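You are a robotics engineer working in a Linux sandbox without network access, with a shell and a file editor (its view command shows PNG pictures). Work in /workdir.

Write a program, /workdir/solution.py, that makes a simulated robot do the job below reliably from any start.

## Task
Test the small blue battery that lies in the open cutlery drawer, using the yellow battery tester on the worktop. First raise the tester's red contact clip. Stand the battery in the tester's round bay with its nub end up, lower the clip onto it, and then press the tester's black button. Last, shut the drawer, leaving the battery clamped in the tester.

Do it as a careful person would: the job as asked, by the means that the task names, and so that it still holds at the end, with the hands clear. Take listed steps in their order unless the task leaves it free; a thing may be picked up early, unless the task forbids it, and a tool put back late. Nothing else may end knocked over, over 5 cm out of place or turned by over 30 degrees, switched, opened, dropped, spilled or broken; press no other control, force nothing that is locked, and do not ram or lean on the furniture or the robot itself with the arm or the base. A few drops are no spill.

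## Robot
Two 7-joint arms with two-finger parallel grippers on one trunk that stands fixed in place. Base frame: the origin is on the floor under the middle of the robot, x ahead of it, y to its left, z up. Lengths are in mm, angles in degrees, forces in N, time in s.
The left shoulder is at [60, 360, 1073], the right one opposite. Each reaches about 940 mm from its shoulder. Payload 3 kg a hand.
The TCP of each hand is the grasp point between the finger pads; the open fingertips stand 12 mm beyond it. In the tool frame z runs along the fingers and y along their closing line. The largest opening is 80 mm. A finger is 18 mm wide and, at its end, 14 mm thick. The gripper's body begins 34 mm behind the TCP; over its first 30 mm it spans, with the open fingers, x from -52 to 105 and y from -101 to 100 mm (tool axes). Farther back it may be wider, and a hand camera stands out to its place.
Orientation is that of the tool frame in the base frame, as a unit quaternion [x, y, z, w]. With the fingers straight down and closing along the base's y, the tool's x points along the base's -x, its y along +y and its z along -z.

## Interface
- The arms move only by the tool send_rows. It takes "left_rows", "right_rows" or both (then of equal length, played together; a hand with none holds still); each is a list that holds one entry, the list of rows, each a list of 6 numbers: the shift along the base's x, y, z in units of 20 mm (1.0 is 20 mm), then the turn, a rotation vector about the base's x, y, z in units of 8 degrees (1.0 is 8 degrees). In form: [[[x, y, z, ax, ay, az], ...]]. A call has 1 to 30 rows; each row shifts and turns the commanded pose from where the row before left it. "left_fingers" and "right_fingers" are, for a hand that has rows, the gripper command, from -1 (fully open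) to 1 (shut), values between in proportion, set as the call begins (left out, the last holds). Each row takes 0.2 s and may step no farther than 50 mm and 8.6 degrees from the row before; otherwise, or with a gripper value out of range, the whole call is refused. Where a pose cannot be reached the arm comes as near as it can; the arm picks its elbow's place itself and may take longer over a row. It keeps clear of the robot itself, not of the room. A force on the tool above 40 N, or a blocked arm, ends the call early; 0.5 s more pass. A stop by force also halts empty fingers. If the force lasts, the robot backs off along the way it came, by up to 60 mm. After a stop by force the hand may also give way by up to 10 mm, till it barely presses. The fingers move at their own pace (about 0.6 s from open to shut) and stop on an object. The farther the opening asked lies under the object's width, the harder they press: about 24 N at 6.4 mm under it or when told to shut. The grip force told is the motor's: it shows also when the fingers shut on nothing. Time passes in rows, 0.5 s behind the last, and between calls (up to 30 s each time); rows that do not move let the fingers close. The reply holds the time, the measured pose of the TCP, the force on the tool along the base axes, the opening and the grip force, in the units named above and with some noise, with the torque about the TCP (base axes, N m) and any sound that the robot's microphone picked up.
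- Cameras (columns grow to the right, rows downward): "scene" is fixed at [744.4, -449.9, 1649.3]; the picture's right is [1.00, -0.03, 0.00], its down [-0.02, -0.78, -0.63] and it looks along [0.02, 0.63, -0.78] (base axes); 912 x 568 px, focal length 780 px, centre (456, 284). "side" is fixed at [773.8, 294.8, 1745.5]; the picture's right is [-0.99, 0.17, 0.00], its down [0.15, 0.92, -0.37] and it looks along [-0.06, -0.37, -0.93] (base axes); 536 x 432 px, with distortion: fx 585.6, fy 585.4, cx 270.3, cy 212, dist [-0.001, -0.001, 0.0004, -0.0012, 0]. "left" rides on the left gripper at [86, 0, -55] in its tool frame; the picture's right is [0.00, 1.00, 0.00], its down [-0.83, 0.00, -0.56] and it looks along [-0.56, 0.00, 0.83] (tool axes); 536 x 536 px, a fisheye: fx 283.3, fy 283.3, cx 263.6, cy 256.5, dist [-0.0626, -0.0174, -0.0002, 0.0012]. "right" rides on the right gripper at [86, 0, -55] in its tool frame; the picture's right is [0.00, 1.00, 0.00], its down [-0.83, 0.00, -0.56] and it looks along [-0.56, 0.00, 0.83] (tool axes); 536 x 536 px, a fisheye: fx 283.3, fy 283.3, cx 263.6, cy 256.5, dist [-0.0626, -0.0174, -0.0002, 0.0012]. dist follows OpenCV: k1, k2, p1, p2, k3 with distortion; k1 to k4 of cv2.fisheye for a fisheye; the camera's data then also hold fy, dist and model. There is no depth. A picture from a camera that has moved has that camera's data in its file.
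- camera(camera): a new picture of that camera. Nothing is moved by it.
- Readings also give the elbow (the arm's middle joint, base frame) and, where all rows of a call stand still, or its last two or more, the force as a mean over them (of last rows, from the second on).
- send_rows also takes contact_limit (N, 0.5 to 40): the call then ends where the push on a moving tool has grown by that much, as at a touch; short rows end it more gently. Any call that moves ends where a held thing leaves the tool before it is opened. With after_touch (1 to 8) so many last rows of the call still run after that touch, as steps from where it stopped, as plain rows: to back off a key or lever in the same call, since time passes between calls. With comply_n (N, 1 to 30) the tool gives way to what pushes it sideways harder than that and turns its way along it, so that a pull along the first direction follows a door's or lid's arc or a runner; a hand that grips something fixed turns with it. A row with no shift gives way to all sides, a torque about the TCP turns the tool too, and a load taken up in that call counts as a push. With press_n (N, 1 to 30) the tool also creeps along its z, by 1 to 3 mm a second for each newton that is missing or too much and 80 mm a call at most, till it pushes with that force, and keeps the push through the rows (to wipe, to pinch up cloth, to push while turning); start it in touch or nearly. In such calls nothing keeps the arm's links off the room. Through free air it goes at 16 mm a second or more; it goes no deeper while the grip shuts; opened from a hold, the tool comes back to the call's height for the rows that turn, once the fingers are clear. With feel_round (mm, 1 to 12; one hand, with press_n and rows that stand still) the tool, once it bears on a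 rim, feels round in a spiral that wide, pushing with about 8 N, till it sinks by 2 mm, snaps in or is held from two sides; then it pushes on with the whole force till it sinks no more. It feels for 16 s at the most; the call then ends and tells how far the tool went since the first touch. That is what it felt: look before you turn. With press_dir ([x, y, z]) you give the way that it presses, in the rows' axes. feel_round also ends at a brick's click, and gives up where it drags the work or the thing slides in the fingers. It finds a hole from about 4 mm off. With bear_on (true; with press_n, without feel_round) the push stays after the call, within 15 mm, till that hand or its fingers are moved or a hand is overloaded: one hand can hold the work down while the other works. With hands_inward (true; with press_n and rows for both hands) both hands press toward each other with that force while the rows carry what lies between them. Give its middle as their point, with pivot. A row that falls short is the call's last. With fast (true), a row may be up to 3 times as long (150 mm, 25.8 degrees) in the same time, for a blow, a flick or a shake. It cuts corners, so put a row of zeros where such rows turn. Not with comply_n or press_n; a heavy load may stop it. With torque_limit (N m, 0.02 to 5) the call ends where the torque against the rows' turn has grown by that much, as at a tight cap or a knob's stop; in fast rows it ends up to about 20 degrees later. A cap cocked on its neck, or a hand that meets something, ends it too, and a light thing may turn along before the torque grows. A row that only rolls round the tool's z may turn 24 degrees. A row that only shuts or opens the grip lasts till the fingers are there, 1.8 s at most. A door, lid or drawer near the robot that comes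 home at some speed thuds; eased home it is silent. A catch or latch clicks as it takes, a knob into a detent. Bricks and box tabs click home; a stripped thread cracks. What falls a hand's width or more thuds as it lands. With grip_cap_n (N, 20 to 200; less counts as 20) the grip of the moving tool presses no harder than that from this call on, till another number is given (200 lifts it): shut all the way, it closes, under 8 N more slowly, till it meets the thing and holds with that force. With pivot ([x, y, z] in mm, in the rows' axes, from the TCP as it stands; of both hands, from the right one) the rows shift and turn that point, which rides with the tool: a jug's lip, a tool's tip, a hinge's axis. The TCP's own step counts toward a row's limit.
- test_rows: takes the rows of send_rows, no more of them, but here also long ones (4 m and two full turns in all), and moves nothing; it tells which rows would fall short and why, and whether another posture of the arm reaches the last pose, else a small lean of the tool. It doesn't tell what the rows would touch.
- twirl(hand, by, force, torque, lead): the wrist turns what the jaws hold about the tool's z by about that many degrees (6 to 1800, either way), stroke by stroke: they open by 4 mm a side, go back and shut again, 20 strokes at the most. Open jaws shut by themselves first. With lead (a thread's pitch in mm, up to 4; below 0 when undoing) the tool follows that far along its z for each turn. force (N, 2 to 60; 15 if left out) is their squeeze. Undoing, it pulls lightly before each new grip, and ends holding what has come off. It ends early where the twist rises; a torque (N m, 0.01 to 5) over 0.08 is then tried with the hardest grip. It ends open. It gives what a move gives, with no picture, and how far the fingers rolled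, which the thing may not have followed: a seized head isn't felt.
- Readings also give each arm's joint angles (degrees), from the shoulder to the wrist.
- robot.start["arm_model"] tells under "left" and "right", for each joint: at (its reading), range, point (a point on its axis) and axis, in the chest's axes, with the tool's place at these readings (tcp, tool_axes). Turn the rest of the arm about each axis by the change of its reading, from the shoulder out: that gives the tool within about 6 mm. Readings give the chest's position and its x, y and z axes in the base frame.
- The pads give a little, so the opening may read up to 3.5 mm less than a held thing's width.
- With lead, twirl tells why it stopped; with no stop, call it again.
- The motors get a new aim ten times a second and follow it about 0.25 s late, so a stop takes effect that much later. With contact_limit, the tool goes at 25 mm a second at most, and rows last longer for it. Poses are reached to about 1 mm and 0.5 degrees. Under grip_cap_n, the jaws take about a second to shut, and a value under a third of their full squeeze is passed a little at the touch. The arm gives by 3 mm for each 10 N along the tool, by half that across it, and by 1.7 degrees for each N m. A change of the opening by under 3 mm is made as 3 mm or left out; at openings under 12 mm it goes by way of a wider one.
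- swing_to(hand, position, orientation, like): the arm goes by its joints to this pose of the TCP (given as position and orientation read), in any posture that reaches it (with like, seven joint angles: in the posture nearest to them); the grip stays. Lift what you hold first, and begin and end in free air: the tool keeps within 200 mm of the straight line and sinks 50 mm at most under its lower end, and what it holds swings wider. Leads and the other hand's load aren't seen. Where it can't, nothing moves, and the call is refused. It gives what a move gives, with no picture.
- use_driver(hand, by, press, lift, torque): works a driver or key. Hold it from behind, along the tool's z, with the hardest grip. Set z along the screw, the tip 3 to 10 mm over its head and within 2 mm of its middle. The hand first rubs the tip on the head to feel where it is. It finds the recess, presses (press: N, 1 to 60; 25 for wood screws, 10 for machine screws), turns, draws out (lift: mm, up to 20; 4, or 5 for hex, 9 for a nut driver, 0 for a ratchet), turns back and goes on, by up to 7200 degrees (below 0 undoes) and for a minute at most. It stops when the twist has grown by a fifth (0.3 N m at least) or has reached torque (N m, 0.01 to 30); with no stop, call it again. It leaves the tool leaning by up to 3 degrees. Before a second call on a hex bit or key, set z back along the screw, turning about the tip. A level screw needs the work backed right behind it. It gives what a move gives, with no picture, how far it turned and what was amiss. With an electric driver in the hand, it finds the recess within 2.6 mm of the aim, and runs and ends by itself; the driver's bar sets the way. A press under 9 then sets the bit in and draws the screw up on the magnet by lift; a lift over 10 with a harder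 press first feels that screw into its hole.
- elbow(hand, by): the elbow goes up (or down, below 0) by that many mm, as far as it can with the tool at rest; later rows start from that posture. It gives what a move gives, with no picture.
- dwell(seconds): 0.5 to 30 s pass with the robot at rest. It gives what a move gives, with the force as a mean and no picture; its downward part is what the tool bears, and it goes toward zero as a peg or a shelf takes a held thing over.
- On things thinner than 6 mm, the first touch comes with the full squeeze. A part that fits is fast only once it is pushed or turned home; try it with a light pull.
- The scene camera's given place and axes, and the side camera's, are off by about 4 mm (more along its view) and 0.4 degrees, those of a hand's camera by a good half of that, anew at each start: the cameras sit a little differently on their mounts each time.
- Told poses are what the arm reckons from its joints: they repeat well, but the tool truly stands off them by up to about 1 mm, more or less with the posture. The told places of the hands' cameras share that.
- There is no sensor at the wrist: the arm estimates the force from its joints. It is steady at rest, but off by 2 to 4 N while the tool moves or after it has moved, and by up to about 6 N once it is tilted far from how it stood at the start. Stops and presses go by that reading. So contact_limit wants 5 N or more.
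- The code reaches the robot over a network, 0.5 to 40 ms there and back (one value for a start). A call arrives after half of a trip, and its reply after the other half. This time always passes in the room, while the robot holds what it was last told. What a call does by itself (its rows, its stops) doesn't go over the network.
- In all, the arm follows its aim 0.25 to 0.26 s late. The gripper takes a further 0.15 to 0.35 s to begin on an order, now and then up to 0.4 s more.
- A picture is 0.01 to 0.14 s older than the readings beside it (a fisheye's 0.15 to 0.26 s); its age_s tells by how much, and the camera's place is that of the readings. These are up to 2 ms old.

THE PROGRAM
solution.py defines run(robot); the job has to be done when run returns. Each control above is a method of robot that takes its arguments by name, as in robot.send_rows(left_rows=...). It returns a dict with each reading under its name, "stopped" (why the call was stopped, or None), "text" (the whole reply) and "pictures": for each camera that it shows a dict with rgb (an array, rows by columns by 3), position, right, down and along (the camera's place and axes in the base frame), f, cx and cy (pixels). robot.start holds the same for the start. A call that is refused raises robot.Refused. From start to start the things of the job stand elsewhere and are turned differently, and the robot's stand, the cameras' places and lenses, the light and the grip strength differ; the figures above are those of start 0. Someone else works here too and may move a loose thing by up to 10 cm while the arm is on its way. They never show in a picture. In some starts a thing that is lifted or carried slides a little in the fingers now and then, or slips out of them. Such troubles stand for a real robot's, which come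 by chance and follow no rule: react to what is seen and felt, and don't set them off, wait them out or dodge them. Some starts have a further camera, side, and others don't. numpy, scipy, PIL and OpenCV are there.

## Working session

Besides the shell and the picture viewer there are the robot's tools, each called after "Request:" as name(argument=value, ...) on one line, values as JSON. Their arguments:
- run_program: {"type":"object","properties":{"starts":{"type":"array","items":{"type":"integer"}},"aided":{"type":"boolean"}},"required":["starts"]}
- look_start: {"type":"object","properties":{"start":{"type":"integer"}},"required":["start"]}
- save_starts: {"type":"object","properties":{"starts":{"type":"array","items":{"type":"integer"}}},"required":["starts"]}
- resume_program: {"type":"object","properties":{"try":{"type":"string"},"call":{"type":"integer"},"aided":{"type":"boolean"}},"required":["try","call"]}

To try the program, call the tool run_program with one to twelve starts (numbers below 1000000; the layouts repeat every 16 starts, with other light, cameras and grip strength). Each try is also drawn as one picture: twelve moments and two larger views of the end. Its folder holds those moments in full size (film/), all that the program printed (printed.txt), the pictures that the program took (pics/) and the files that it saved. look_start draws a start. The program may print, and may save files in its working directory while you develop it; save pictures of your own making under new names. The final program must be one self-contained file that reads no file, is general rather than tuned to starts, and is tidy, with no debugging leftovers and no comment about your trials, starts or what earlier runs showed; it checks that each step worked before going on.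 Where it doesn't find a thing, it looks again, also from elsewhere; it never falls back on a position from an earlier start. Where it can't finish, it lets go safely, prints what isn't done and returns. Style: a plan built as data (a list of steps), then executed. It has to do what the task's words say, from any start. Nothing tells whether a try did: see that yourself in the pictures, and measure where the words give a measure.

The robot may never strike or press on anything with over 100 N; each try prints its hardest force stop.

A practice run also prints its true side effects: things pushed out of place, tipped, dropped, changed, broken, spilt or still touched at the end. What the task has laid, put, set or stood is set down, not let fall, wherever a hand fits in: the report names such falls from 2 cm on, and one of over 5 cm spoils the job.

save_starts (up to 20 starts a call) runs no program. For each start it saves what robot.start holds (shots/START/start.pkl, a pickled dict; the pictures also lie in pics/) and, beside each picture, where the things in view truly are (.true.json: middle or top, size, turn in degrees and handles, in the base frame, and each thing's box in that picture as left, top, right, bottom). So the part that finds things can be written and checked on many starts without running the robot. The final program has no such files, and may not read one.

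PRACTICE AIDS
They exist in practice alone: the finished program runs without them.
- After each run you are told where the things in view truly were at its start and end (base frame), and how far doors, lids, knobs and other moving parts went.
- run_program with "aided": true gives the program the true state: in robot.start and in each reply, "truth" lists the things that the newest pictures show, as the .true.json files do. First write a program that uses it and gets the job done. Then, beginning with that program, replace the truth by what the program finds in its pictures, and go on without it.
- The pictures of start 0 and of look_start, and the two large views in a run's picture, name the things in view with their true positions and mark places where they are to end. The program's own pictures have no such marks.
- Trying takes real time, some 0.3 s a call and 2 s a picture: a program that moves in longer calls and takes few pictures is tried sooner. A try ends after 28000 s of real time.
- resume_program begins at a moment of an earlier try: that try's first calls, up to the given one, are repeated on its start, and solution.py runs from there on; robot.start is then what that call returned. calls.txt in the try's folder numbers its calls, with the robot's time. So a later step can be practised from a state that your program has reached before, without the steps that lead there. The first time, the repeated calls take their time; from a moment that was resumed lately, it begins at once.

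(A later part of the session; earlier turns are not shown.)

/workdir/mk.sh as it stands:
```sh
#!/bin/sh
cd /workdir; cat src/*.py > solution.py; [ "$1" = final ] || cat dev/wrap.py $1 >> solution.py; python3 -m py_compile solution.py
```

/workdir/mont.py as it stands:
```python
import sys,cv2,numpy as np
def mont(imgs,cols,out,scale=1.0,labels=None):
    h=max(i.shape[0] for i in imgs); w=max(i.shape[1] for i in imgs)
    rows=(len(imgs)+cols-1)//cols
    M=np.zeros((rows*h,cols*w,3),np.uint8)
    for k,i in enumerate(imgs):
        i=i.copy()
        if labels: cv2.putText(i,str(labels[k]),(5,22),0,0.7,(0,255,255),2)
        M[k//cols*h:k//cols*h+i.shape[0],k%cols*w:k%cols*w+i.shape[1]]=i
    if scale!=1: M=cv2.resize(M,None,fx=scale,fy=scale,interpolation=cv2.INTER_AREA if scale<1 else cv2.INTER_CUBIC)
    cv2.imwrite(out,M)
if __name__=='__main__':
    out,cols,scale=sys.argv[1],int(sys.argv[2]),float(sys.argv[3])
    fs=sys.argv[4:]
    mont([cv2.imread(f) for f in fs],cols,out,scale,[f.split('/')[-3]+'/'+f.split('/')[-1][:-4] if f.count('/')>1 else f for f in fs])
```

View /workdir/v/a.png

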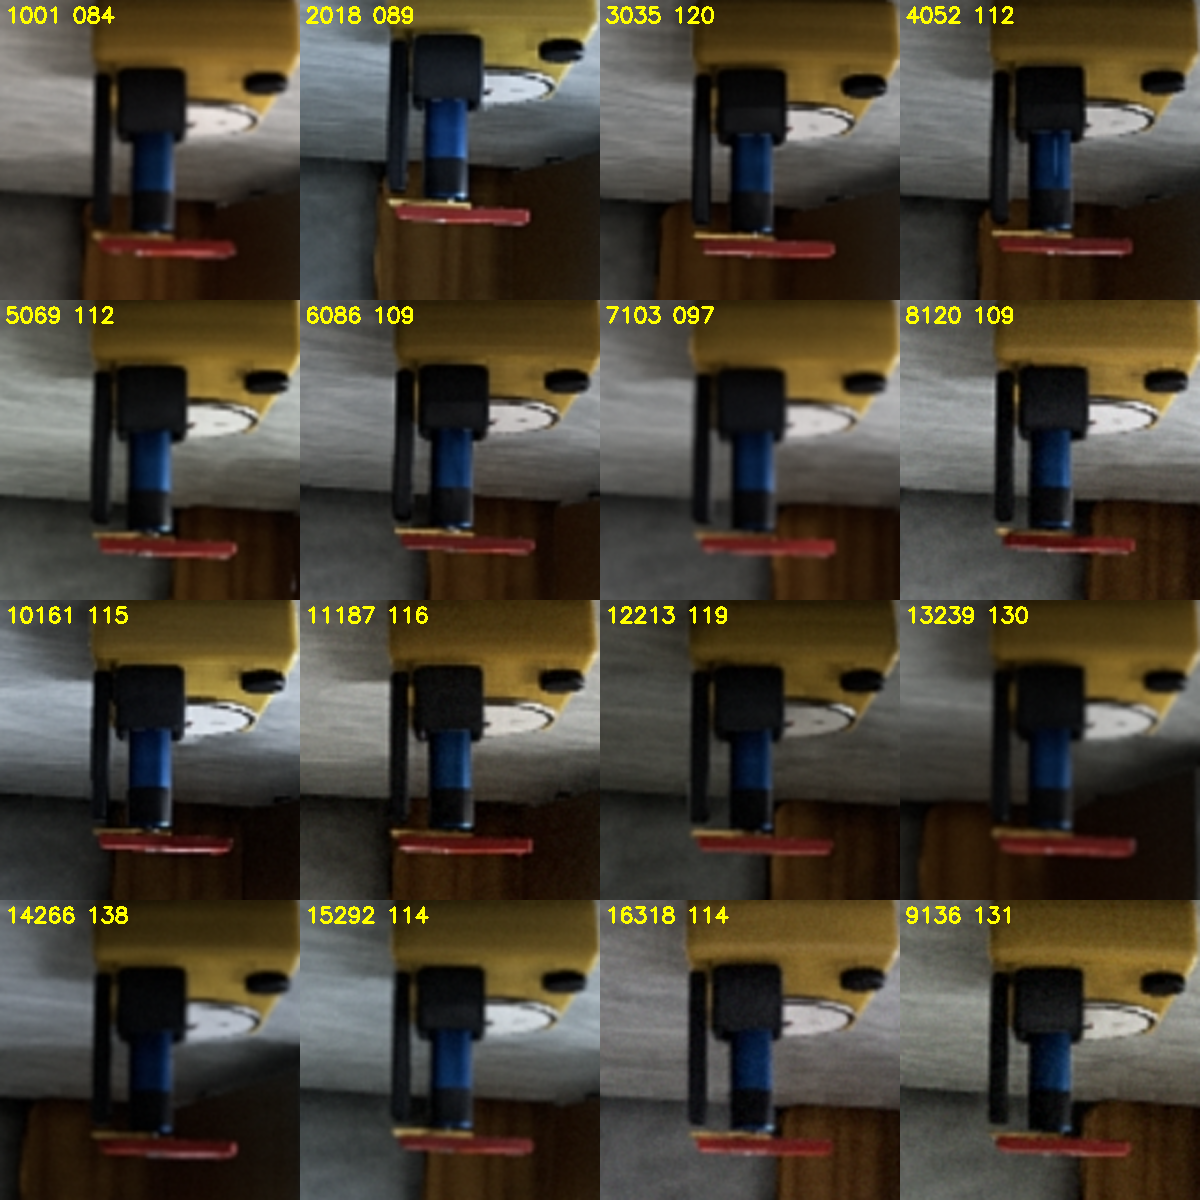

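Request:
run_program(starts=[271828,314159,141421,173205,577215,662607,299792,602214,137035,981066,438011,725370])

```text
start 271828: the program ran to its end; ended at 279 s after 148 calls; force stops 0; side effects: none; picture: runs/023_start271828/film.png
truly, at the start (base frame, mm): battery tester contact clip middle [803.0, 43.0, 993.0], turned to -0.0 degrees (shut 0.0, open 110.0); alkaline cell middle [557.0, -97.0, 785.0], turned -106.0 degrees; battery tester bay top [805.0, 40.0, 940.0], turned -150.0 degrees; battery tester button middle [785.0, 74.0, 939.0], slid to -0.0 (shut 0.0, open 2.0); galley top drawer middle [678.0, -41.0, 792.0], slid to 300.0 (shut 0.0, open 377.0); microwave power dial middle [901.0, 367.0, 1094.0], turned to 180.0 degrees (shut 0.0, open 180.0); microwave timer dial middle [901.0, 367.0, 1002.0], turned to 0.0 degrees (shut 0.0, open 300.0); battery tester needle middle [856.0, 80.0, 940.0], turned to 0.0 degrees (shut 0.0, open 96.0); battery tester middle [830.0, 72.0, 948.0], turned -150.0 degrees; dessert spoon middle [633.0, -211.0, 783.0], turned -89.0 degrees; dessert spoon middle [617.0, -158.0, 783.0], turned -89.0 degrees
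truly, at the end (base frame, mm): battery tester contact clip middle [803.0, 43.0, 994.0], turned to 2.2 degrees (shut 0.0, open 110.0); alkaline cell middle [805.0, 39.0, 965.0], turned -59.0 degrees; battery tester bay top [805.0, 40.0, 940.0], turned -150.0 degrees; battery tester button middle [785.0, 74.0, 939.0], slid to -0.0 (shut 0.0, open 2.0); galley top drawer middle [978.0, -41.0, 792.0], slid to -0.0 (shut 0.0, open 377.0); microwave power dial middle [901.0, 367.0, 1094.0], turned to 180.0 degrees (shut 0.0, open 180.0); microwave timer dial middle [901.0, 367.0, 1002.0], turned to 0.0 degrees (shut 0.0, open 300.0); battery tester middle [830.0, 72.0, 948.0], turned -150.0 degrees; battery tester needle middle [856.0, 80.0, 940.0], turned to 0.3 degrees (shut 0.0, open 96.0)
truly, parts that move: battery tester contact clip turns from 0 (shut) to 110 (open) degrees: -0 at the start, -0 to 102.7 on the way, 2.2 at the end; battery tester button slides from 0 (shut) to 2 (open) mm: -0 at the start, -0 to 2 on the way, -0 at the end; galley top drawer slides from 0 (shut) to 377 (open) mm: 300 at the start, -0 to 300 on the way, -0 at the end; microwave power dial turns from 0 (shut) to 180 (open) degrees: 180 at the start, 180 to 180 on the way, 180 at the end; microwave timer dial turns from 0 (shut) to 300 (open) degrees: 0 at the start, 0 to 0 on the way, 0 at the end; battery tester needle turns from 0 (shut) to 96 (open) degrees: 0 at the start, 0 to 86.8 on the way, 0.3 at the end; galley second drawer slides from 0 (shut) to 377 (open) mm: 0 at the start, 0 to 0 on the way, 0 at the end; microwave door turns from 0 (shut) to 100 (open) degrees: 0 at the start, 0 to 0 on the way, 0 at the end
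Could not stand the battery in the bay: the left hand was stopped: stopped in row 5 (left hand): the held thing left the tool; the commanded pose is now the measured one.
Done.

start 314159: the program ran to its end; ended at 186 s after 103 calls; force stops 0; side effects: none; picture: runs/023_start314159/film.png
truly, at the start (base frame, mm): battery tester contact clip middle [703.0, 17.0, 993.0], turned to -0.0 degrees (shut 0.0, open 110.0); alkaline cell middle [632.0, 78.0, 785.0], turned 179.0 degrees; battery tester bay top [705.0, 14.0, 940.0], turned -150.0 degrees; battery tester button middle [685.0, 48.0, 939.0], slid to -0.0 (shut 0.0, open 2.0); galley top drawer middle [578.0, 59.0, 792.0], slid to 300.0 (shut 0.0, open 377.0); microwave power dial middle [801.0, 467.0, 1094.0], turned to 180.0 degrees (shut 0.0, open 180.0); microwave timer dial middle [801.0, 467.0, 1002.0], turned to 0.0 degrees (shut 0.0, open 300.0); battery tester needle middle [756.0, 54.0, 940.0], turned to 0.0 degrees (shut 0.0, open 96.0); battery tester middle [730.0, 46.0, 948.0], turned -150.0 degrees; dessert spoon middle [533.0, -111.0, 783.0], turned -89.0 degrees; dessert spoon middle [517.0, -58.0, 783.0], turned -89.0 degrees; fork middle [522.0, 232.0, 780.0], turned -92.0 degrees; fork middle [525.0, 192.0, 780.0], turned -91.0 degrees
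truly, at the end (base frame, mm): battery tester contact clip middle [703.0, 17.0, 994.0], turned to 2.2 degrees (shut 0.0, open 110.0); alkaline cell middle [705.0, 14.0, 965.0], turned -66.0 degrees; battery tester bay top [705.0, 14.0, 940.0], turned -150.0 degrees; battery tester button middle [685.0, 48.0, 939.0], slid to -0.0 (shut 0.0, open 2.0); galley top drawer middle [878.0, 59.0, 792.0], slid to -0.0 (shut 0.0, open 377.0); microwave timer dial middle [801.0, 467.0, 1002.0], turned to 0.0 degrees (shut 0.0, open 300.0); battery tester needle middle [756.0, 54.0, 940.0], turned to 0.3 degrees (shut 0.0, open 96.0); battery tester middle [730.0, 46.0, 948.0], turned -150.0 degrees
truly, parts that move: battery tester contact clip turns from 0 (shut) to 110 (open) degrees: -0 at the start, -0 to 100.1 on the way, 2.2 at the end; battery tester button slides from 0 (shut) to 2 (open) mm: -0 at the start, -0 to 2 on the way, -0 at the end; galley top drawer slides from 0 (shut) to 377 (open) mm: 300 at the start, -0 to 300 on the way, -0 at the end; microwave power dial turns from 0 (shut) to 180 (open) degrees: 180 at the start, 180 to 180 on the way, 180 at the end; microwave timer dial turns from 0 (shut) to 300 (open) degrees: 0 at the start, 0 to 0 on the way, 0 at the end; battery tester needle turns from 0 (shut) to 96 (open) degrees: 0 at the start, 0 to 86.8 on the way, 0.3 at the end; galley second drawer slides from 0 (shut) to 377 (open) mm: 0 at the start, 0 to 0 on the way, 0 at the end; galley third drawer slides from 0 (shut) to 377 (open) mm: 0 at the start, 0 to 0 on the way, 0 at the end
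Could not lay the battery handy: the battery was not seen.
Done.

start 141421: the program ran to its end; ended at 205 s after 114 calls; force stops 0; side effects: none; picture: runs/023_start141421/film.png
truly, at the start (base frame, mm): battery tester contact clip middle [803.0, -32.0, 993.0], turned to -0.0 degrees (shut 0.0, open 110.0); alkaline cell middle [606.0, -33.0, 785.0], turned -40.0 degrees; battery tester bay top [805.0, -35.0, 940.0], turned -150.0 degrees; battery tester button middle [785.0, -1.0, 939.0], slid to -0.0 (shut 0.0, open 2.0); galley top drawer middle [678.0, 9.0, 792.0], slid to 300.0 (shut 0.0, open 377.0); battery tester middle [830.0, -3.0, 948.0], turned -150.0 degrees; battery tester needle middle [856.0, 5.0, 940.0], turned to 0.0 degrees (shut 0.0, open 96.0)
truly, at the end (base frame, mm): battery tester contact clip middle [803.0, -32.0, 994.0], turned to 2.2 degrees (shut 0.0, open 110.0); alkaline cell middle [805.0, -35.0, 965.0], turned -56.0 degrees; battery tester bay top [805.0, -35.0, 940.0], turned -150.0 degrees; battery tester button middle [785.0, -1.0, 939.0], slid to -0.0 (shut 0.0, open 2.0); galley top drawer middle [978.0, 9.0, 792.0], slid to -0.0 (shut 0.0, open 377.0); microwave power dial middle [901.0, 417.0, 1094.0], turned to 180.0 degrees (shut 0.0, open 180.0); microwave timer dial middle [901.0, 417.0, 1002.0], turned to 0.0 degrees (shut 0.0, open 300.0); mini oven door middle [289.0, -662.0, 1071.0], turned to -0.0 degrees (shut 0.0, open 88.0)
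truly, parts that move: battery tester contact clip turns from 0 (shut) to 110 (open) degrees: -0 at the start, -0 to 100.8 on the way, 2.2 at the end; battery tester button slides from 0 (shut) to 2 (open) mm: -0 at the start, -0 to 2 on the way, -0 at the end; galley top drawer slides from 0 (shut) to 377 (open) mm: 300 at the start, -0 to 300 on the way, -0 at the end; battery tester needle turns from 0 (shut) to 96 (open) degrees: 0 at the start, 0 to 86.8 on the way, 0.3 at the end; mini oven door turns from 0 (shut) to 88 (open) degrees: -0 at the start, -0 to -0 on the way, -0 at the end; microwave timer dial turns from 0 (shut) to 300 (open) degrees: 0 at the start, 0 to 0 on the way, 0 at the end; galley second drawer slides from 0 (shut) to 377 (open) mm: 0 at the start, 0 to 0 on the way, 0 at the end; microwave power dial turns from 0 (shut) to 180 (open) degrees: 180 at the start, 180 to 180 on the way, 180 at the end
Done.

start 173205: the program ran to its end; ended at 191 s after 106 calls; force stops 0; side effects: none; picture: runs/023_start173205/film.png
truly, at the start (base frame, mm): battery tester contact clip middle [842.0, 1.0, 993.0], turned to -0.0 degrees (shut 0.0, open 110.0); alkaline cell middle [637.0, 22.0, 785.0], turned -9.0 degrees; battery tester bay top [844.0, -2.0, 940.0], turned -150.0 degrees; battery tester button middle [824.0, 32.0, 939.0], slid to -0.0 (shut 0.0, open 2.0); galley top drawer middle [678.0, 9.0, 792.0], slid to 300.0 (shut 0.0, open 377.0); microwave power dial middle [901.0, 417.0, 1094.0], turned to 180.0 degrees (shut 0.0, open 180.0); dessert spoon middle [617.0, -108.0, 783.0], turned -89.0 degrees; dessert spoon middle [633.0, -161.0, 783.0], turned -89.0 degrees; microwave timer dial middle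 [901.0, 417.0, 1002.0], turned to 0.0 degrees (shut 0.0, open 300.0)
truly, at the end (base frame, mm): battery tester contact clip middle [842.0, 1.0, 994.0], turned to 2.4 degrees (shut 0.0, open 110.0); alkaline cell middle [844.0, -3.0, 965.0], turned -65.0 degrees; battery tester bay top [843.0, -2.0, 940.0], turned -150.0 degrees; battery tester button middle [824.0, 32.0, 939.0], slid to -0.0 (shut 0.0, open 2.0); galley top drawer middle [978.0, 9.0, 792.0], slid to -0.0 (shut 0.0, open 377.0); microwave power dial middle [901.0, 417.0, 1094.0], turned to 180.0 degrees (shut 0.0, open 180.0); microwave timer dial middle [901.0, 417.0, 1002.0], turned to 0.0 degrees (shut 0.0, open 300.0); mini oven door middle [289.0, -662.0, 1071.0], turned to -0.0 degrees (shut 0.0, open 88.0)
truly, parts that move: battery tester contact clip turns from 0 (shut) to 110 (open) degrees: -0 at the start, -0 to 100.9 on the way, 2.4 at the end; battery tester button slides from 0 (shut) to 2 (open) mm: -0 at the start, -0 to 2 on the way, -0 at the end; galley top drawer slides from 0 (shut) to 377 (open) mm: 300 at the start, -0 to 300 on the way, -0 at the end; microwave power dial turns from 0 (shut) to 180 (open) degrees: 180 at the start, 180 to 180 on the way, 180 at the end; microwave timer dial turns from 0 (shut) to 300 (open) degrees: 0 at the start, 0 to 0 on the way, 0 at the end; mini oven door turns from 0 (shut) to 88 (open) degrees: -0 at the start, -0 to -0 on the way, -0 at the end; battery tester needle turns from 0 (shut) to 96 (open) degrees: 0 at the start, 0 to 86.8 on the way, 0.3 at the end; galley second drawer slides from 0 (shut) to 377 (open) mm: 0 at the start, 0 to 0 on the way, 0 at the end
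Done.

start 577215: the program ran to its end; ended at 213 s after 120 calls; force stops 0; side effects: none; picture: runs/023_start577215/film.png
truly, at the start (base frame, mm): battery tester contact clip middle [703.0, 17.0, 993.0], turned to -0.0 degrees (shut 0.0, open 110.0); alkaline cell middle [632.0, 78.0, 785.0], turned 179.0 degrees; battery tester bay top [705.0, 14.0, 940.0], turned -150.0 degrees; battery tester button middle [685.0, 48.0, 939.0], slid to -0.0 (shut 0.0, open 2.0); galley top drawer middle [578.0, 59.0, 792.0], slid to 300.0 (shut 0.0, open 377.0); microwave power dial middle [801.0, 467.0, 1094.0], turned to 180.0 degrees (shut 0.0, open 180.0); microwave timer dial middle [801.0, 467.0, 1002.0], turned to 0.0 degrees (shut 0.0, open 300.0); battery tester middle [730.0, 46.0, 948.0], turned -150.0 degrees; fork middle [522.0, 232.0, 780.0], turned -92.0 degrees; fork middle [525.0, 192.0, 780.0], turned -91.0 degrees; fork middle [517.0, 151.0, 780.0], turned -91.0 degrees
truly, at the end (base frame, mm): battery tester contact clip middle [703.0, 18.0, 994.0], turned to 2.1 degrees (shut 0.0, open 110.0); alkaline cell middle [705.0, 15.0, 965.0], turned -49.0 degrees; battery tester bay top [705.0, 15.0, 940.0], turned -150.0 degrees; battery tester button middle [685.0, 48.0, 939.0], slid to -0.0 (shut 0.0, open 2.0); galley top drawer middle [878.0, 59.0, 792.0], slid to -0.0 (shut 0.0, open 377.0); microwave power dial middle [801.0, 467.0, 1094.0], turned to 180.0 degrees (shut 0.0, open 180.0); microwave timer dial middle [801.0, 467.0, 1002.0], turned to 0.0 degrees (shut 0.0, open 300.0); battery tester needle middle [756.0, 55.0, 940.0], turned to 0.3 degrees (shut 0.0, open 96.0); battery tester middle [730.0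, 46.0, 948.0], turned -150.0 degrees
truly, parts that move: battery tester contact clip turns from 0 (shut) to 110 (open) degrees: -0 at the start, -0 to 102.9 on the way, 2.1 at the end; battery tester button slides from 0 (shut) to 2 (open) mm: -0 at the start, -0 to 2 on the way, -0 at the end; galley top drawer slides from 0 (shut) to 377 (open) mm: 300 at the start, -0 to 300 on the way, -0 at the end; microwave power dial turns from 0 (shut) to 180 (open) degrees: 180 at the start, 180 to 180 on the way, 180 at the end; microwave timer dial turns from 0 (shut) to 300 (open) degrees: 0 at the start, 0 to 0 on the way, 0 at the end; galley second drawer slides from 0 (shut) to 377 (open) mm: 0 at the start, 0 to 0 on the way, 0 at the end; battery tester needle turns from 0 (shut) to 96 (open) degrees: 0 at the start, 0 to 86.8 on the way, 0.3 at the end; galley third drawer slides from 0 (shut) to 377 (open) mm: 0 at the start, 0 to 0 on the way, 0 at the end
Done.

start 662607: the program ran to its end; ended at 228 s after 131 calls; force stops 0; side effects: none; picture: runs/023_start662607/film.png
truly, at the start (base frame, mm): battery tester contact clip middle [703.0, 17.0, 993.0], turned to -0.0 degrees (shut 0.0, open 110.0); alkaline cell middle [632.0, 78.0, 785.0], turned 179.0 degrees; battery tester bay top [705.0, 14.0, 940.0], turned -150.0 degrees; battery tester button middle [685.0, 48.0, 939.0], slid to -0.0 (shut 0.0, open 2.0); galley top drawer middle [578.0, 59.0, 792.0], slid to 300.0 (shut 0.0, open 377.0); battery tester middle [730.0, 46.0, 948.0], turned -150.0 degrees; microwave power dial middle [801.0, 467.0, 1094.0], turned to 180.0 degrees (shut 0.0, open 180.0)
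truly, at the end (base frame, mm): battery tester contact clip middle [703.0, 17.0, 994.0], turned to 2.3 degrees (shut 0.0, open 110.0); alkaline cell middle [705.0, 13.0, 965.0], turned -61.0 degrees; battery tester bay top [705.0, 14.0, 940.0], turned -150.0 degrees; battery tester button middle [685.0, 47.0, 939.0], slid to -0.0 (shut 0.0, open 2.0); galley top drawer middle [878.0, 59.0, 792.0], slid to -0.0 (shut 0.0, open 377.0); microwave power dial middle [801.0, 467.0, 1094.0], turned to 180.0 degrees (shut 0.0, open 180.0); microwave timer dial middle [801.0, 467.0, 1002.0], turned to 0.0 degrees (shut 0.0, open 300.0); battery tester needle middle [756.0, 54.0, 940.0], turned to 0.3 degrees (shut 0.0, open 96.0); battery tester middle [730.0, 46.0, 948.0], turned -150.0 degrees
truly, parts that move: battery tester contact clip turns from 0 (shut) to 110 (open) degrees: -0 at the start, -0 to 102.1 on the way, 2.3 at the end; battery tester button slides from 0 (shut) to 2 (open) mm: -0 at the start, -0 to 2 on the way, -0 at the end; galley top drawer slides from 0 (shut) to 377 (open) mm: 300 at the start, -0 to 377.2 on the way, -0 at the end; microwave power dial turns from 0 (shut) to 180 (open) degrees: 180 at the start, 180 to 180 on the way, 180 at the end; microwave timer dial turns from 0 (shut) to 300 (open) degrees: 0 at the start, 0 to 0 on the way, 0 at the end; galley second drawer slides from 0 (shut) to 377 (open) mm: 0 at the start, 0 to 0 on the way, 0 at the end; battery tester needle turns from 0 (shut) to 96 (open) degrees: 0 at the start, 0 to 86.8 on the way, 0.3 at the end; galley third drawer slides from 0 (shut) to 377 (open) mm: 0 at the start, 0 to 0 on the way, 0 at the end
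Could not take the battery by its nub end: there is no room to take the battery.
Done.

start 299792: the program ran to its end; ended at 290 s after 149 calls; force stops 0; side effects: none; picture: runs/023_start299792/film.png
truly, at the start (base frame, mm): battery tester contact clip middle [874.0, 1.0, 993.0], turned to -0.0 degrees (shut 0.0, open 110.0); alkaline cell middle [721.0, 96.0, 785.0], turned -78.0 degrees; battery tester bay top [876.0, -2.0, 940.0], turned -150.0 degrees; battery tester button middle [856.0, 32.0, 939.0], slid to -0.0 (shut 0.0, open 2.0); galley top drawer middle [678.0, 9.0, 792.0], slid to 300.0 (shut 0.0, open 377.0)
truly, at the end (base frame, mm): battery tester contact clip middle [874.0, 1.0, 994.0], turned to 2.0 degrees (shut 0.0, open 110.0); alkaline cell middle [876.0, -2.0, 965.0], turned -137.0 degrees; battery tester bay top [876.0, -2.0, 940.0], turned -150.0 degrees; battery tester button middle [856.0, 32.0, 939.0], slid to -0.0 (shut 0.0, open 2.0); galley top drawer middle [978.0, 9.0, 792.0], slid to -0.0 (shut 0.0, open 377.0); microwave power dial middle [901.0, 417.0, 1094.0], turned to 180.0 degrees (shut 0.0, open 180.0); microwave timer dial middle [901.0, 417.0, 1002.0], turned to 0.0 degrees (shut 0.0, open 300.0); mini oven door middle [289.0, -662.0, 1071.0], turned to -0.0 degrees (shut 0.0, open 88.0)
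truly, parts that move: battery tester contact clip turns from 0 (shut) to 110 (open) degrees: -0 at the start, -0 to 102.9 on the way, 2 at the end; battery tester button slides from 0 (shut) to 2 (open) mm: -0 at the start, -0 to 2 on the way, -0 at the end; galley top drawer slides from 0 (shut) to 377 (open) mm: 300 at the start, -0 to 300 on the way, -0 at the end; mini oven door turns from 0 (shut) to 88 (open) degrees: -0 at the start, -0 to -0 on the way, -0 at the end; microwave timer dial turns from 0 (shut) to 300 (open) degrees: 0 at the start, 0 to 0 on the way, 0 at the end; microwave power dial turns from 0 (shut) to 180 (open) degrees: 180 at the start, 180 to 180 on the way, 180 at the end; galley second drawer slides from 0 (shut) to 377 (open) mm: 0 at the start, 0 to 0 on the way, 0 at the end; battery tester needle turns from 0 (shut) to 96 (open) degrees: 0 at the start, 0 to 86.8 on the way, 0.3 at the end
Could not lay the battery handy: the arm cannot reach the battery that way.
Could not take the battery by its nub end: there is no room to take the battery.
Done.

start 602214: the program ran to its end; ended at 192 s after 107 calls; force stops 0; side effects: none; picture: runs/023_start602214/film.png
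truly, at the start (base frame, mm): battery tester contact clip middle [803.0, -17.0, 993.0], turned to -0.0 degrees (shut 0.0, open 110.0); alkaline cell middle [683.0, 7.0, 785.0], turned -45.0 degrees; battery tester bay top [805.0, -20.0, 940.0], turned -150.0 degrees; battery tester button middle [785.0, 14.0, 939.0], slid to -0.0 (shut 0.0, open 2.0); galley top drawer middle [678.0, -41.0, 792.0], slid to 300.0 (shut 0.0, open 377.0); dessert spoon middle [633.0, -211.0, 783.0], turned -89.0 degrees; dessert spoon middle [617.0, -157.0, 783.0], turned -89.0 degrees; fork middle [622.0, 132.0, 780.0], turned -92.0 degrees; battery tester middle [830.0, 12.0, 948.0], turned -150.0 degrees; fork middle [625.0, 92.0, 780.0], turned -91.0 degrees; fork middle [617.0, 51.0, 780.0], turned -91.0 degrees; microwave power dial middle [901.0, 367.0, 1094.0], turned to 180.0 degrees (shut 0.0, open 180.0)
truly, at the end (base frame, mm): battery tester contact clip middle [803.0, -17.0, 994.0], turned to 2.3 degrees (shut 0.0, open 110.0); alkaline cell middle [805.0, -20.0, 965.0], turned -57.0 degrees; battery tester bay top [805.0, -20.0, 940.0], turned -150.0 degrees; battery tester button middle [785.0, 14.0, 939.0], slid to -0.0 (shut 0.0, open 2.0); galley top drawer middle [978.0, -41.0, 792.0], slid to -0.0 (shut 0.0, open 377.0); microwave power dial middle [901.0, 367.0, 1094.0], turned to 180.0 degrees (shut 0.0, open 180.0); microwave timer dial middle [901.0, 367.0, 1002.0], turned to 0.0 degrees (shut 0.0, open 300.0)
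truly, parts that move: battery tester contact clip turns from 0 (shut) to 110 (open) degrees: -0 at the start, -0 to 101.4 on the way, 2.3 at the end; battery tester button slides from 0 (shut) to 2 (open) mm: -0 at the start, -0 to 2 on the way, -0 at the end; galley top drawer slides from 0 (shut) to 377 (open) mm: 300 at the start, -0 to 300 on the way, -0 at the end; microwave power dial turns from 0 (shut) to 180 (open) degrees: 180 at the start, 180 to 180 on the way, 180 at the end; microwave timer dial turns from 0 (shut) to 300 (open) degrees: 0 at the start, 0 to 0 on the way, 0 at the end; galley second drawer slides from 0 (shut) to 377 (open) mm: 0 at the start, 0 to 0 on the way, 0 at the end; battery tester needle turns from 0 (shut) to 96 (open) degrees: 0 at the start, 0 to 86.8 on the way, 0.3 at the end; galley third drawer slides from 0 (shut) to 377 (open) mm: 0 at the start, 0 to 0 on the way, 0 at the end
Done.

start 137035: the program ran to its end; ended at 200 s after 114 calls; force stops 0; side effects: none; picture: runs/023_start137035/film.png
truly, at the start (base frame, mm): battery tester contact clip middle [853.0, 64.0, 993.0], turned to -0.0 degrees (shut 0.0, open 110.0); alkaline cell middle [733.0, 17.0, 785.0], turned 21.0 degrees; battery tester bay top [855.0, 61.0, 940.0], turned -150.0 degrees; battery tester button middle [835.0, 95.0, 939.0], slid to -0.0 (shut 0.0, open 2.0); galley top drawer middle [728.0, -41.0, 792.0], slid to 300.0 (shut 0.0, open 377.0); microwave power dial middle [951.0, 367.0, 1094.0], turned to 180.0 degrees (shut 0.0, open 180.0); microwave timer dial middle [951.0, 367.0, 1002.0], turned to 0.0 degrees (shut 0.0, open 300.0); dessert spoon middle [683.0, -211.0, 783.0], turned -89.0 degrees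; dessert spoon middle [667.0, -158.0, 783.0], turned -89.0 degrees
truly, at the end (base frame, mm): battery tester contact clip middle [852.0, 64.0, 994.0], turned to 2.1 degrees (shut 0.0, open 110.0); alkaline cell middle [854.0, 61.0, 965.0], turned -61.0 degrees; battery tester bay top [854.0, 61.0, 940.0], turned -150.0 degrees; battery tester button middle [835.0, 95.0, 939.0], slid to -0.0 (shut 0.0, open 2.0); galley top drawer middle [1028.0, -41.0, 792.0], slid to -0.0 (shut 0.0, open 377.0); microwave power dial middle [951.0, 367.0, 1094.0], turned to 180.0 degrees (shut 0.0, open 180.0); microwave timer dial middle [951.0, 367.0, 1002.0], turned to 0.0 degrees (shut 0.0, open 300.0); mini oven door middle [339.0, -712.0, 1071.0], turned to -0.0 degrees (shut 0.0, open 88.0)
truly, parts that move: battery tester contact clip turns from 0 (shut) to 110 (open) degrees: -0 at the start, -0 to 101.8 on the way, 2.1 at the end; battery tester button slides from 0 (shut) to 2 (open) mm: -0 at the start, -0 to 2 on the way, -0 at the end; galley top drawer slides from 0 (shut) to 377 (open) mm: 300 at the start, -0 to 300.1 on the way, -0 at the end; microwave power dial turns from 0 (shut) to 180 (open) degrees: 180 at the start, 180 to 180 on the way, 180 at the end; microwave timer dial turns from 0 (shut) to 300 (open) degrees: 0 at the start, 0 to 0 on the way, 0 at the end; mini oven door turns from 0 (shut) to 88 (open) degrees: -0 at the start, -0 to -0 on the way, -0 at the end; galley second drawer slides from 0 (shut) to 377 (open) mm: 0 at the start, 0 to 0 on the way, 0 at the end; microwave door turns from 0 (shut) to 100 (open) degrees: 0 at the start, 0 to 0 on the way, 0 at the end
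Done.

start 981066: the program ran to its end; ended at 234 s after 122 calls; force stops 0; side effects: none; picture: runs/023_start981066/film.png
truly, at the start (base frame, mm): battery tester contact clip middle [853.0, 116.0, 993.0], turned to -0.0 degrees (shut 0.0, open 110.0); alkaline cell middle [792.0, 74.0, 785.0], turned -34.0 degrees; battery tester bay top [855.0, 113.0, 940.0], turned -150.0 degrees; battery tester button middle [835.0, 147.0, 939.0], slid to -0.0 (shut 0.0, open 2.0); galley top drawer middle [728.0, -41.0, 792.0], slid to 300.0 (shut 0.0, open 377.0); dessert spoon middle [667.0, -158.0, 783.0], turned -89.0 degrees; dessert spoon middle [683.0, -211.0, 783.0], turned -89.0 degrees; fork middle [667.0, 51.0, 780.0], turned -91.0 degrees
truly, at the end (base frame, mm): battery tester contact clip middle [852.0, 116.0, 994.0], turned to 2.3 degrees (shut 0.0, open 110.0); alkaline cell middle [854.0, 112.0, 965.0], turned -122.0 degrees; battery tester bay top [854.0, 113.0, 940.0], turned -150.0 degrees; battery tester button middle [835.0, 147.0, 939.0], slid to -0.0 (shut 0.0, open 2.0); galley top drawer middle [1028.0, -41.0, 792.0], slid to -0.0 (shut 0.0, open 377.0); microwave power dial middle [951.0, 367.0, 1094.0], turned to 180.0 degrees (shut 0.0, open 180.0); microwave timer dial middle [951.0, 367.0, 1002.0], turned to 0.0 degrees (shut 0.0, open 300.0); battery tester middle [879.0, 145.0, 948.0], turned -150.0 degrees; battery tester needle middle [905.0, 153.0, 940.0], turned to 0.3 degrees (shut 0.0, open 96.0); mini oven door middle [339.0, -712.0, 1071.0], turned to -0.0 degrees (shut 0.0, open 88.0)
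truly, parts that move: battery tester contact clip turns from 0 (shut) to 110 (open) degrees: -0 at the start, -0 to 101.1 on the way, 2.3 at the end; battery tester button slides from 0 (shut) to 2 (open) mm: -0 at the start, -0 to 2 on the way, -0 at the end; galley top drawer slides from 0 (shut) to 377 (open) mm: 300 at the start, -0 to 377.2 on the way, -0 at the end; mini oven door turns from 0 (shut) to 88 (open) degrees: -0 at the start, -0 to -0 on the way, -0 at the end; battery tester needle turns from 0 (shut) to 96 (open) degrees: 0 at the start, 0 to 86.8 on the way, 0.3 at the end; microwave timer dial turns from 0 (shut) to 300 (open) degrees: 0 at the start, 0 to 0 on the way, 0 at the end; microwave power dial turns from 0 (shut) to 180 (open) degrees: 180 at the start, 180 to 180 on the way, 180 at the end; microwave door turns from 0 (shut) to 100 (open) degrees: 0 at the start, 0 to 0 on the way, 0 at the end
Done.

start 438011: the program ran to its end; ended at 193 s after 113 calls; force stops 0; side effects: none; picture: runs/023_start438011/film.png
truly, at the start (base frame, mm): battery tester contact clip middle [853.0, 64.0, 993.0], turned to -0.0 degrees (shut 0.0, open 110.0); alkaline cell middle [733.0, 17.0, 785.0], turned 21.0 degrees; battery tester bay top [855.0, 61.0, 940.0], turned -150.0 degrees; battery tester button middle [835.0, 95.0, 939.0], slid to -0.0 (shut 0.0, open 2.0); galley top drawer middle [728.0, -41.0, 792.0], slid to 300.0 (shut 0.0, open 377.0); microwave power dial middle [951.0, 367.0, 1094.0], turned to 180.0 degrees (shut 0.0, open 180.0); dessert spoon middle [683.0, -211.0, 783.0], turned -89.0 degrees; dessert spoon middle [667.0, -158.0, 783.0], turned -89.0 degrees
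truly, at the end (base frame, mm): battery tester contact clip middle [853.0, 64.0, 994.0], turned to 2.1 degrees (shut 0.0, open 110.0); alkaline cell middle [854.0, 60.0, 965.0], turned -76.0 degrees; battery tester bay top [855.0, 61.0, 940.0], turned -150.0 degrees; battery tester button middle [835.0, 94.0, 939.0], slid to -0.0 (shut 0.0, open 2.0); galley top drawer middle [1028.0, -41.0, 792.0], slid to -0.0 (shut 0.0, open 377.0); microwave power dial middle [951.0, 367.0, 1094.0], turned to 180.0 degrees (shut 0.0, open 180.0); microwave timer dial middle [951.0, 367.0, 1002.0], turned to 0.0 degrees (shut 0.0, open 300.0); mini oven door middle [339.0, -712.0, 1071.0], turned to -0.0 degrees (shut 0.0, open 88.0)
truly, parts that move: battery tester contact clip turns from 0 (shut) to 110 (open) degrees: -0 at the start, -0 to 102.4 on the way, 2.1 at the end; battery tester button slides from 0 (shut) to 2 (open) mm: -0 at the start, -0 to 2 on the way, -0 at the end; galley top drawer slides from 0 (shut) to 377 (open) mm: 300 at the start, -0 to 300 on the way, -0 at the end; microwave power dial turns from 0 (shut) to 180 (open) degrees: 180 at the start, 180 to 180 on the way, 180 at the end; mini oven door turns from 0 (shut) to 88 (open) degrees: -0 at the start, -0 to -0 on the way, -0 at the end; battery tester needle turns from 0 (shut) to 96 (open) degrees: 0 at the start, 0 to 86.8 on the way, 0.3 at the end; microwave timer dial turns from 0 (shut) to 300 (open) degrees: 0 at the start, 0 to 0 on the way, 0 at the end; galley second drawer slides from 0 (shut) to 377 (open) mm: 0 at the start, 0 to 0 on the way, 0 at the end
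Done.

start 725370: the program ran to its end; ended at 235 s after 126 calls; force stops 0; side effects: none; picture: runs/023_start725370/film.png
truly, at the start (base frame, mm): battery tester contact clip middle [853.0, 116.0, 993.0], turned to -0.0 degrees (shut 0.0, open 110.0); alkaline cell middle [792.0, 74.0, 785.0], turned -34.0 degrees; battery tester bay top [855.0, 113.0, 940.0], turned -150.0 degrees; battery tester button middle [835.0, 147.0, 939.0], slid to -0.0 (shut 0.0, open 2.0); galley top drawer middle [728.0, -41.0, 792.0], slid to 300.0 (shut 0.0, open 377.0)
truly, at the end (base frame, mm): battery tester contact clip middle [853.0, 115.0, 994.0], turned to 2.2 degrees (shut 0.0, open 110.0); alkaline cell middle [855.0, 113.0, 965.0], turned -67.0 degrees; battery tester bay top [855.0, 112.0, 940.0], turned -150.0 degrees; battery tester button middle [835.0, 146.0, 939.0], slid to -0.0 (shut 0.0, open 2.0); galley top drawer middle [1028.0, -41.0, 792.0], slid to -0.0 (shut 0.0, open 377.0); microwave power dial middle [951.0, 367.0, 1094.0], turned to 180.0 degrees (shut 0.0, open 180.0); microwave timer dial middle [951.0, 367.0, 1002.0], turned to 0.0 degrees (shut 0.0, open 300.0); battery tester middle [880.0, 144.0, 948.0], turned -150.0 degrees; battery tester needle middle [906.0, 153.0, 940.0], turned to 0.3 degrees (shut 0.0, open 96.0); mini oven door middle [339.0, -712.0, 1071.0], turned to -0.0 degrees (shut 0.0, open 88.0)
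truly, parts that move: battery tester contact clip turns from 0 (shut) to 110 (open) degrees: -0 at the start, -0 to 98.8 on the way, 2.2 at the end; battery tester button slides from 0 (shut) to 2 (open) mm: -0 at the start, -0 to 2 on the way, -0 at the end; galley top drawer slides from 0 (shut) to 377 (open) mm: 300 at the start, -0 to 377.2 on the way, -0 at the end; mini oven door turns from 0 (shut) to 88 (open) degrees: -0 at the start, -0 to -0 on the way, -0 at the end; battery tester needle turns from 0 (shut) to 96 (open) degrees: 0 at the start, 0 to 86.8 on the way, 0.3 at the end; microwave timer dial turns from 0 (shut) to 300 (open) degrees: 0 at the start, 0 to 0 on the way, 0 at the end; microwave power dial turns from 0 (shut) to 180 (open) degrees: 180 at the start, 180 to 180 on the way, 180 at the end; microwave door turns from 0 (shut) to 100 (open) degrees: 0 at the start, 0 to 0 on the way, 0 at the end
Done.
```

```bash
cd /workdir; for s in 271828 314159 662607 299792; do echo $s; ls runs/023_start$s/film | tr '\n' ' '; echo; ls runs/023_start$s/pics/*_left.png | sed 's/.*\///; s/_left.png//' | tr '\n' ' '; echo; done; python3 - <<'EOF'
import glob,cv2
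from mont import mont
ims=[];labs=[]
for s in (271828,314159,662607,299792):
    ps=sorted(glob.glob(f'runs/023_start{s}/pics/*_left.png'))[7:15]
    for p in ps: ims.append(cv2.imread(p)); labs.append(f'{s} {p[-12:-9]}')
mont(ims,8,'v/a.png',0.45,labs)
EOF
```

```text
271828
00_0s.png 01_11s.png 02_30s.png 03_52s.png 04_71s.png 05_95s.png 06_111s.png 07_137s.png 08_167s.png 09_203s.png 10_245s.png 11_279s.png 
000 003 009 012 019 024 030 035 039 044 069 082 085 090 112 115 126 131 136 142 163 168 
314159
00_0s.png 01_6s.png 02_22s.png 03_37s.png 04_54s.png 05_65s.png 06_86s.png 07_100s.png 08_121s.png 09_140s.png 10_167s.png 11_186s.png 
000 003 009 012 018 023 029 034 038 043 048 052 057 070 076 080 087 108 113 
662607
00_0s.png 01_12s.png 02_23s.png 03_44s.png 04_67s.png 05_87s.png 06_107s.png 07_120s.png 08_144s.png 09_170s.png 10_192s.png 11_228s.png 
000 003 009 012 019 024 030 035 039 044 049 053 067 071 076 087 093 098 102 106 111 118 139 145 
299792
00_0s.png 01_12s.png 02_33s.png 03_56s.png 04_75s.png 05_97s.png 06_117s.png 07_150s.png 08_179s.png 09_215s.png 10_254s.png 11_290s.png 
000 003 009 012 019 024 030 035 039 048 052 057 082 087 090 095 115 126 131 135 142 164 169 
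```

View /workdir/v/a.png

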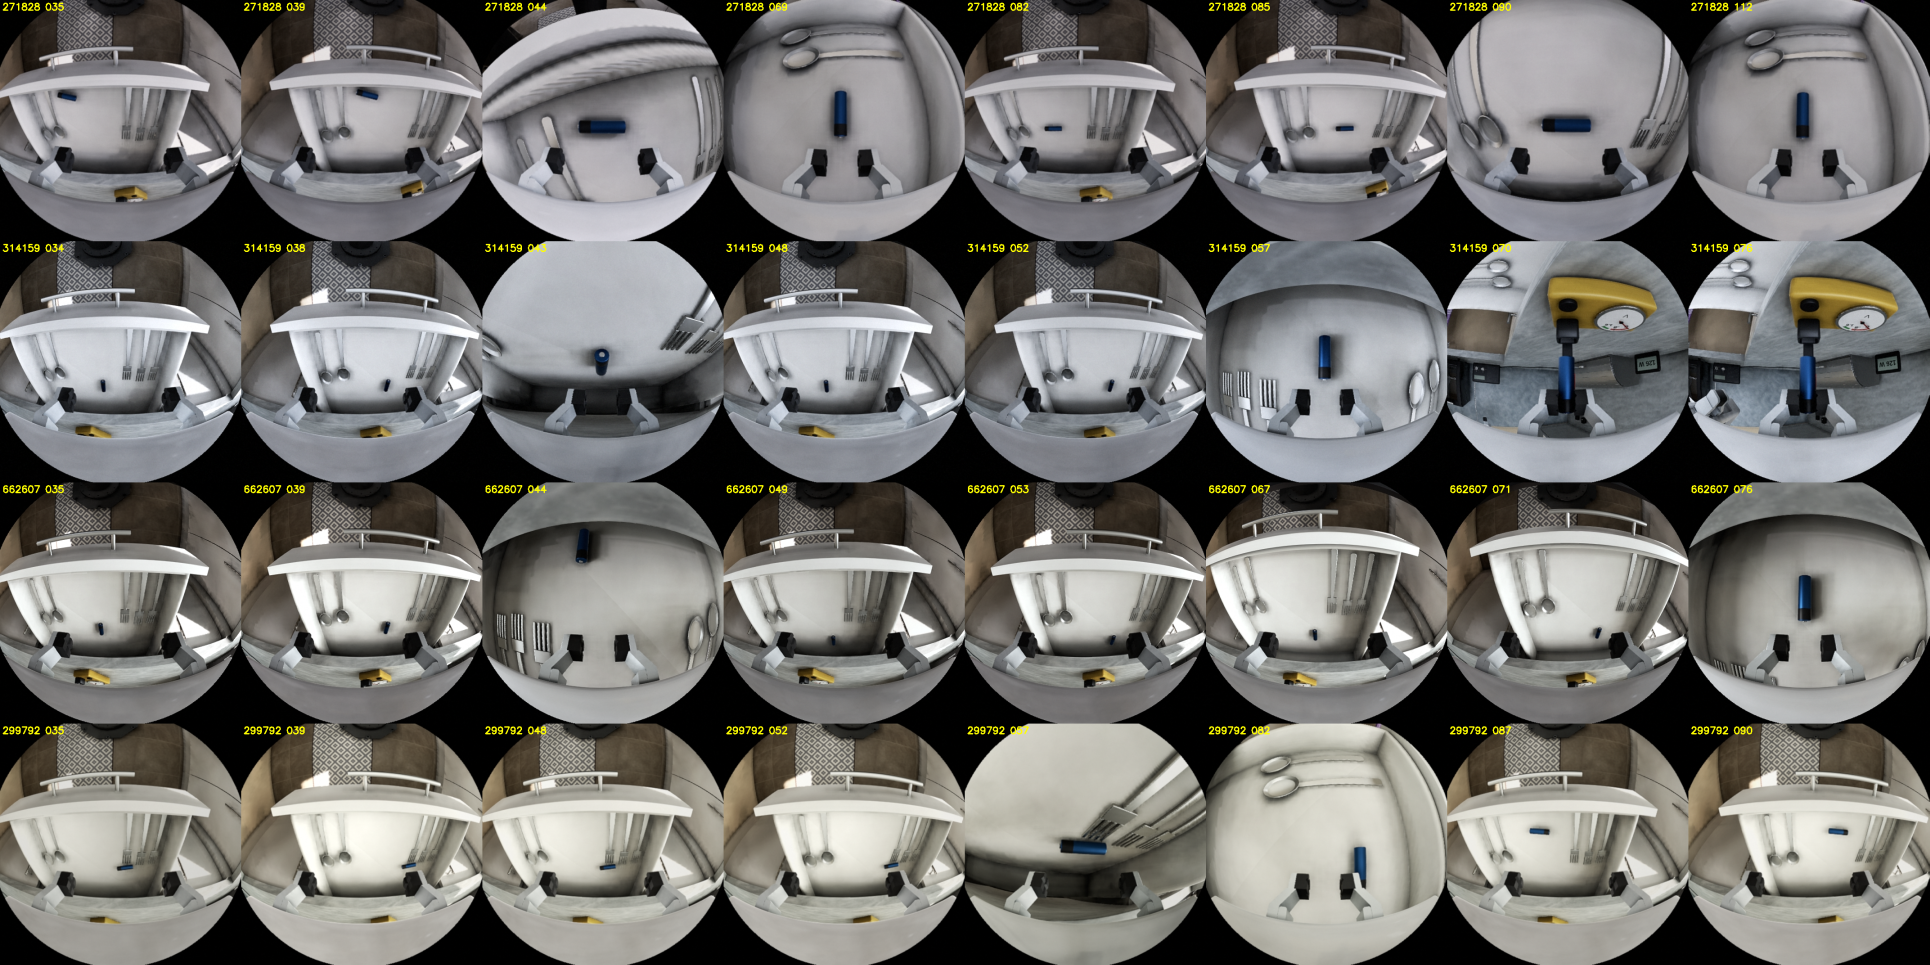

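```bash
cd /workdir; ./mk.sh; cat dev/h4.py | head -40
```

```text
from lib import *
import multiprocessing as mp
def one(d):
    out=[]; L=pickle.load(open(d+'/log.pkl','rb')); F=pickle.load(open(d+'/fits.pkl','rb')); start=pickle.load(open(d+'/fail.pkl','rb'))[1]; seen=set()
    class Rb: pass
    Rb.start=dict(start,pictures={l['cam']:0 for l in L}); J=S.Job(Rb)
    for f in F:
        if 'tester' in f['slack'] or tuple(f['pics']) in seen: continue
        seen.add(tuple(f['pics'])); l=L[f['pics'][-1]]; J.state=dict(l['est'])
        T={t['name']:t for i in f['pics'] for t in L[i]['truth']}
        if 'alkaline cell' not in T: continue
        V=[S.View(L[i]['cam'],L[i]['pic'],L[i]['state']) for i in f['pics']]; c=T['alkaline cell']
        try:
            J.see_cell(V); e=J.state['cell']-c['centre']; a=S.wrap(S.heading_of(J.state['nub'])-c['yaw']); r=S.rise_of(J.state['nub'])
            out.append((np.linalg.norm(e[:2])<3 and abs(e[2])<3.5 and abs(a)<6 and r==0,d[14:],f['pics'],e.round(1),round(a),round(r)))
        except S.Trouble: out.append((False,d[14:],f['pics'],'not seen'))
    return out
if __name__=='__main__':
    R=sum(mp.Pool(2).map(one,sorted(glob.glob('/workdir/runs/01[1-9]_*')+glob.glob('/workdir/runs/02*'))),[]); print(len(R))
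    for r in R:
        if not r[0]: print(*r[1:])
```

Request:
run_program(starts=[314159], aided=true)

```text
start 314159: the program ran to its end; ended at 166 s after 101 calls; force stops 0; side effects: none; picture: runs/024_start314159/film.png
truly, at the start (base frame, mm): battery tester contact clip middle [703.0, 17.0, 993.0], turned to -0.0 degrees (shut 0.0, open 110.0); alkaline cell middle [632.0, 78.0, 785.0], turned 179.0 degrees; battery tester bay top [705.0, 14.0, 940.0], turned -150.0 degrees; battery tester button middle [685.0, 48.0, 939.0], slid to -0.0 (shut 0.0, open 2.0); galley top drawer middle [578.0, 59.0, 792.0], slid to 300.0 (shut 0.0, open 377.0); microwave power dial middle [801.0, 467.0, 1094.0], turned to 180.0 degrees (shut 0.0, open 180.0); microwave timer dial middle [801.0, 467.0, 1002.0], turned to 0.0 degrees (shut 0.0, open 300.0); battery tester needle middle [756.0, 54.0, 940.0], turned to 0.0 degrees (shut 0.0, open 96.0); battery tester middle [730.0, 46.0, 948.0], turned -150.0 degrees; dessert spoon middle [533.0, -111.0, 783.0], turned -89.0 degrees; dessert spoon middle [517.0, -58.0, 783.0], turned -89.0 degrees; fork middle [522.0, 232.0, 780.0], turned -92.0 degrees; fork middle [525.0, 192.0, 780.0], turned -91.0 degrees
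truly, at the end (base frame, mm): battery tester contact clip middle [703.0, 17.0, 994.0], turned to 2.1 degrees (shut 0.0, open 110.0); alkaline cell middle [704.0, 14.0, 965.0], turned -76.0 degrees; battery tester bay top [705.0, 14.0, 940.0], turned -150.0 degrees; battery tester button middle [685.0, 48.0, 939.0], slid to -0.0 (shut 0.0, open 2.0); galley top drawer middle [878.0, 59.0, 792.0], slid to -0.0 (shut 0.0, open 377.0); microwave timer dial middle [801.0, 467.0, 1002.0], turned to 0.0 degrees (shut 0.0, open 300.0); battery tester needle middle [756.0, 54.0, 940.0], turned to 0.3 degrees (shut 0.0, open 96.0); battery tester middle [730.0, 46.0, 948.0], turned -150.0 degrees
truly, parts that move: battery tester contact clip turns from 0 (shut) to 110 (open) degrees: -0 at the start, -0 to 101.5 on the way, 2.1 at the end; battery tester button slides from 0 (shut) to 2 (open) mm: -0 at the start, -0 to 2 on the way, -0 at the end; galley top drawer slides from 0 (shut) to 377 (open) mm: 300 at the start, -0 to 300 on the way, -0 at the end; microwave power dial turns from 0 (shut) to 180 (open) degrees: 180 at the start, 180 to 180 on the way, 180 at the end; microwave timer dial turns from 0 (shut) to 300 (open) degrees: 0 at the start, 0 to 0 on the way, 0 at the end; battery tester needle turns from 0 (shut) to 96 (open) degrees: 0 at the start, 0 to 86.8 on the way, 0.3 at the end; galley second drawer slides from 0 (shut) to 377 (open) mm: 0 at the start, 0 to 0 on the way, 0 at the end; galley third drawer slides from 0 (shut) to 377 (open) mm: 0 at the start, 0 to 0 on the way, 0 at the end
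Done.
```

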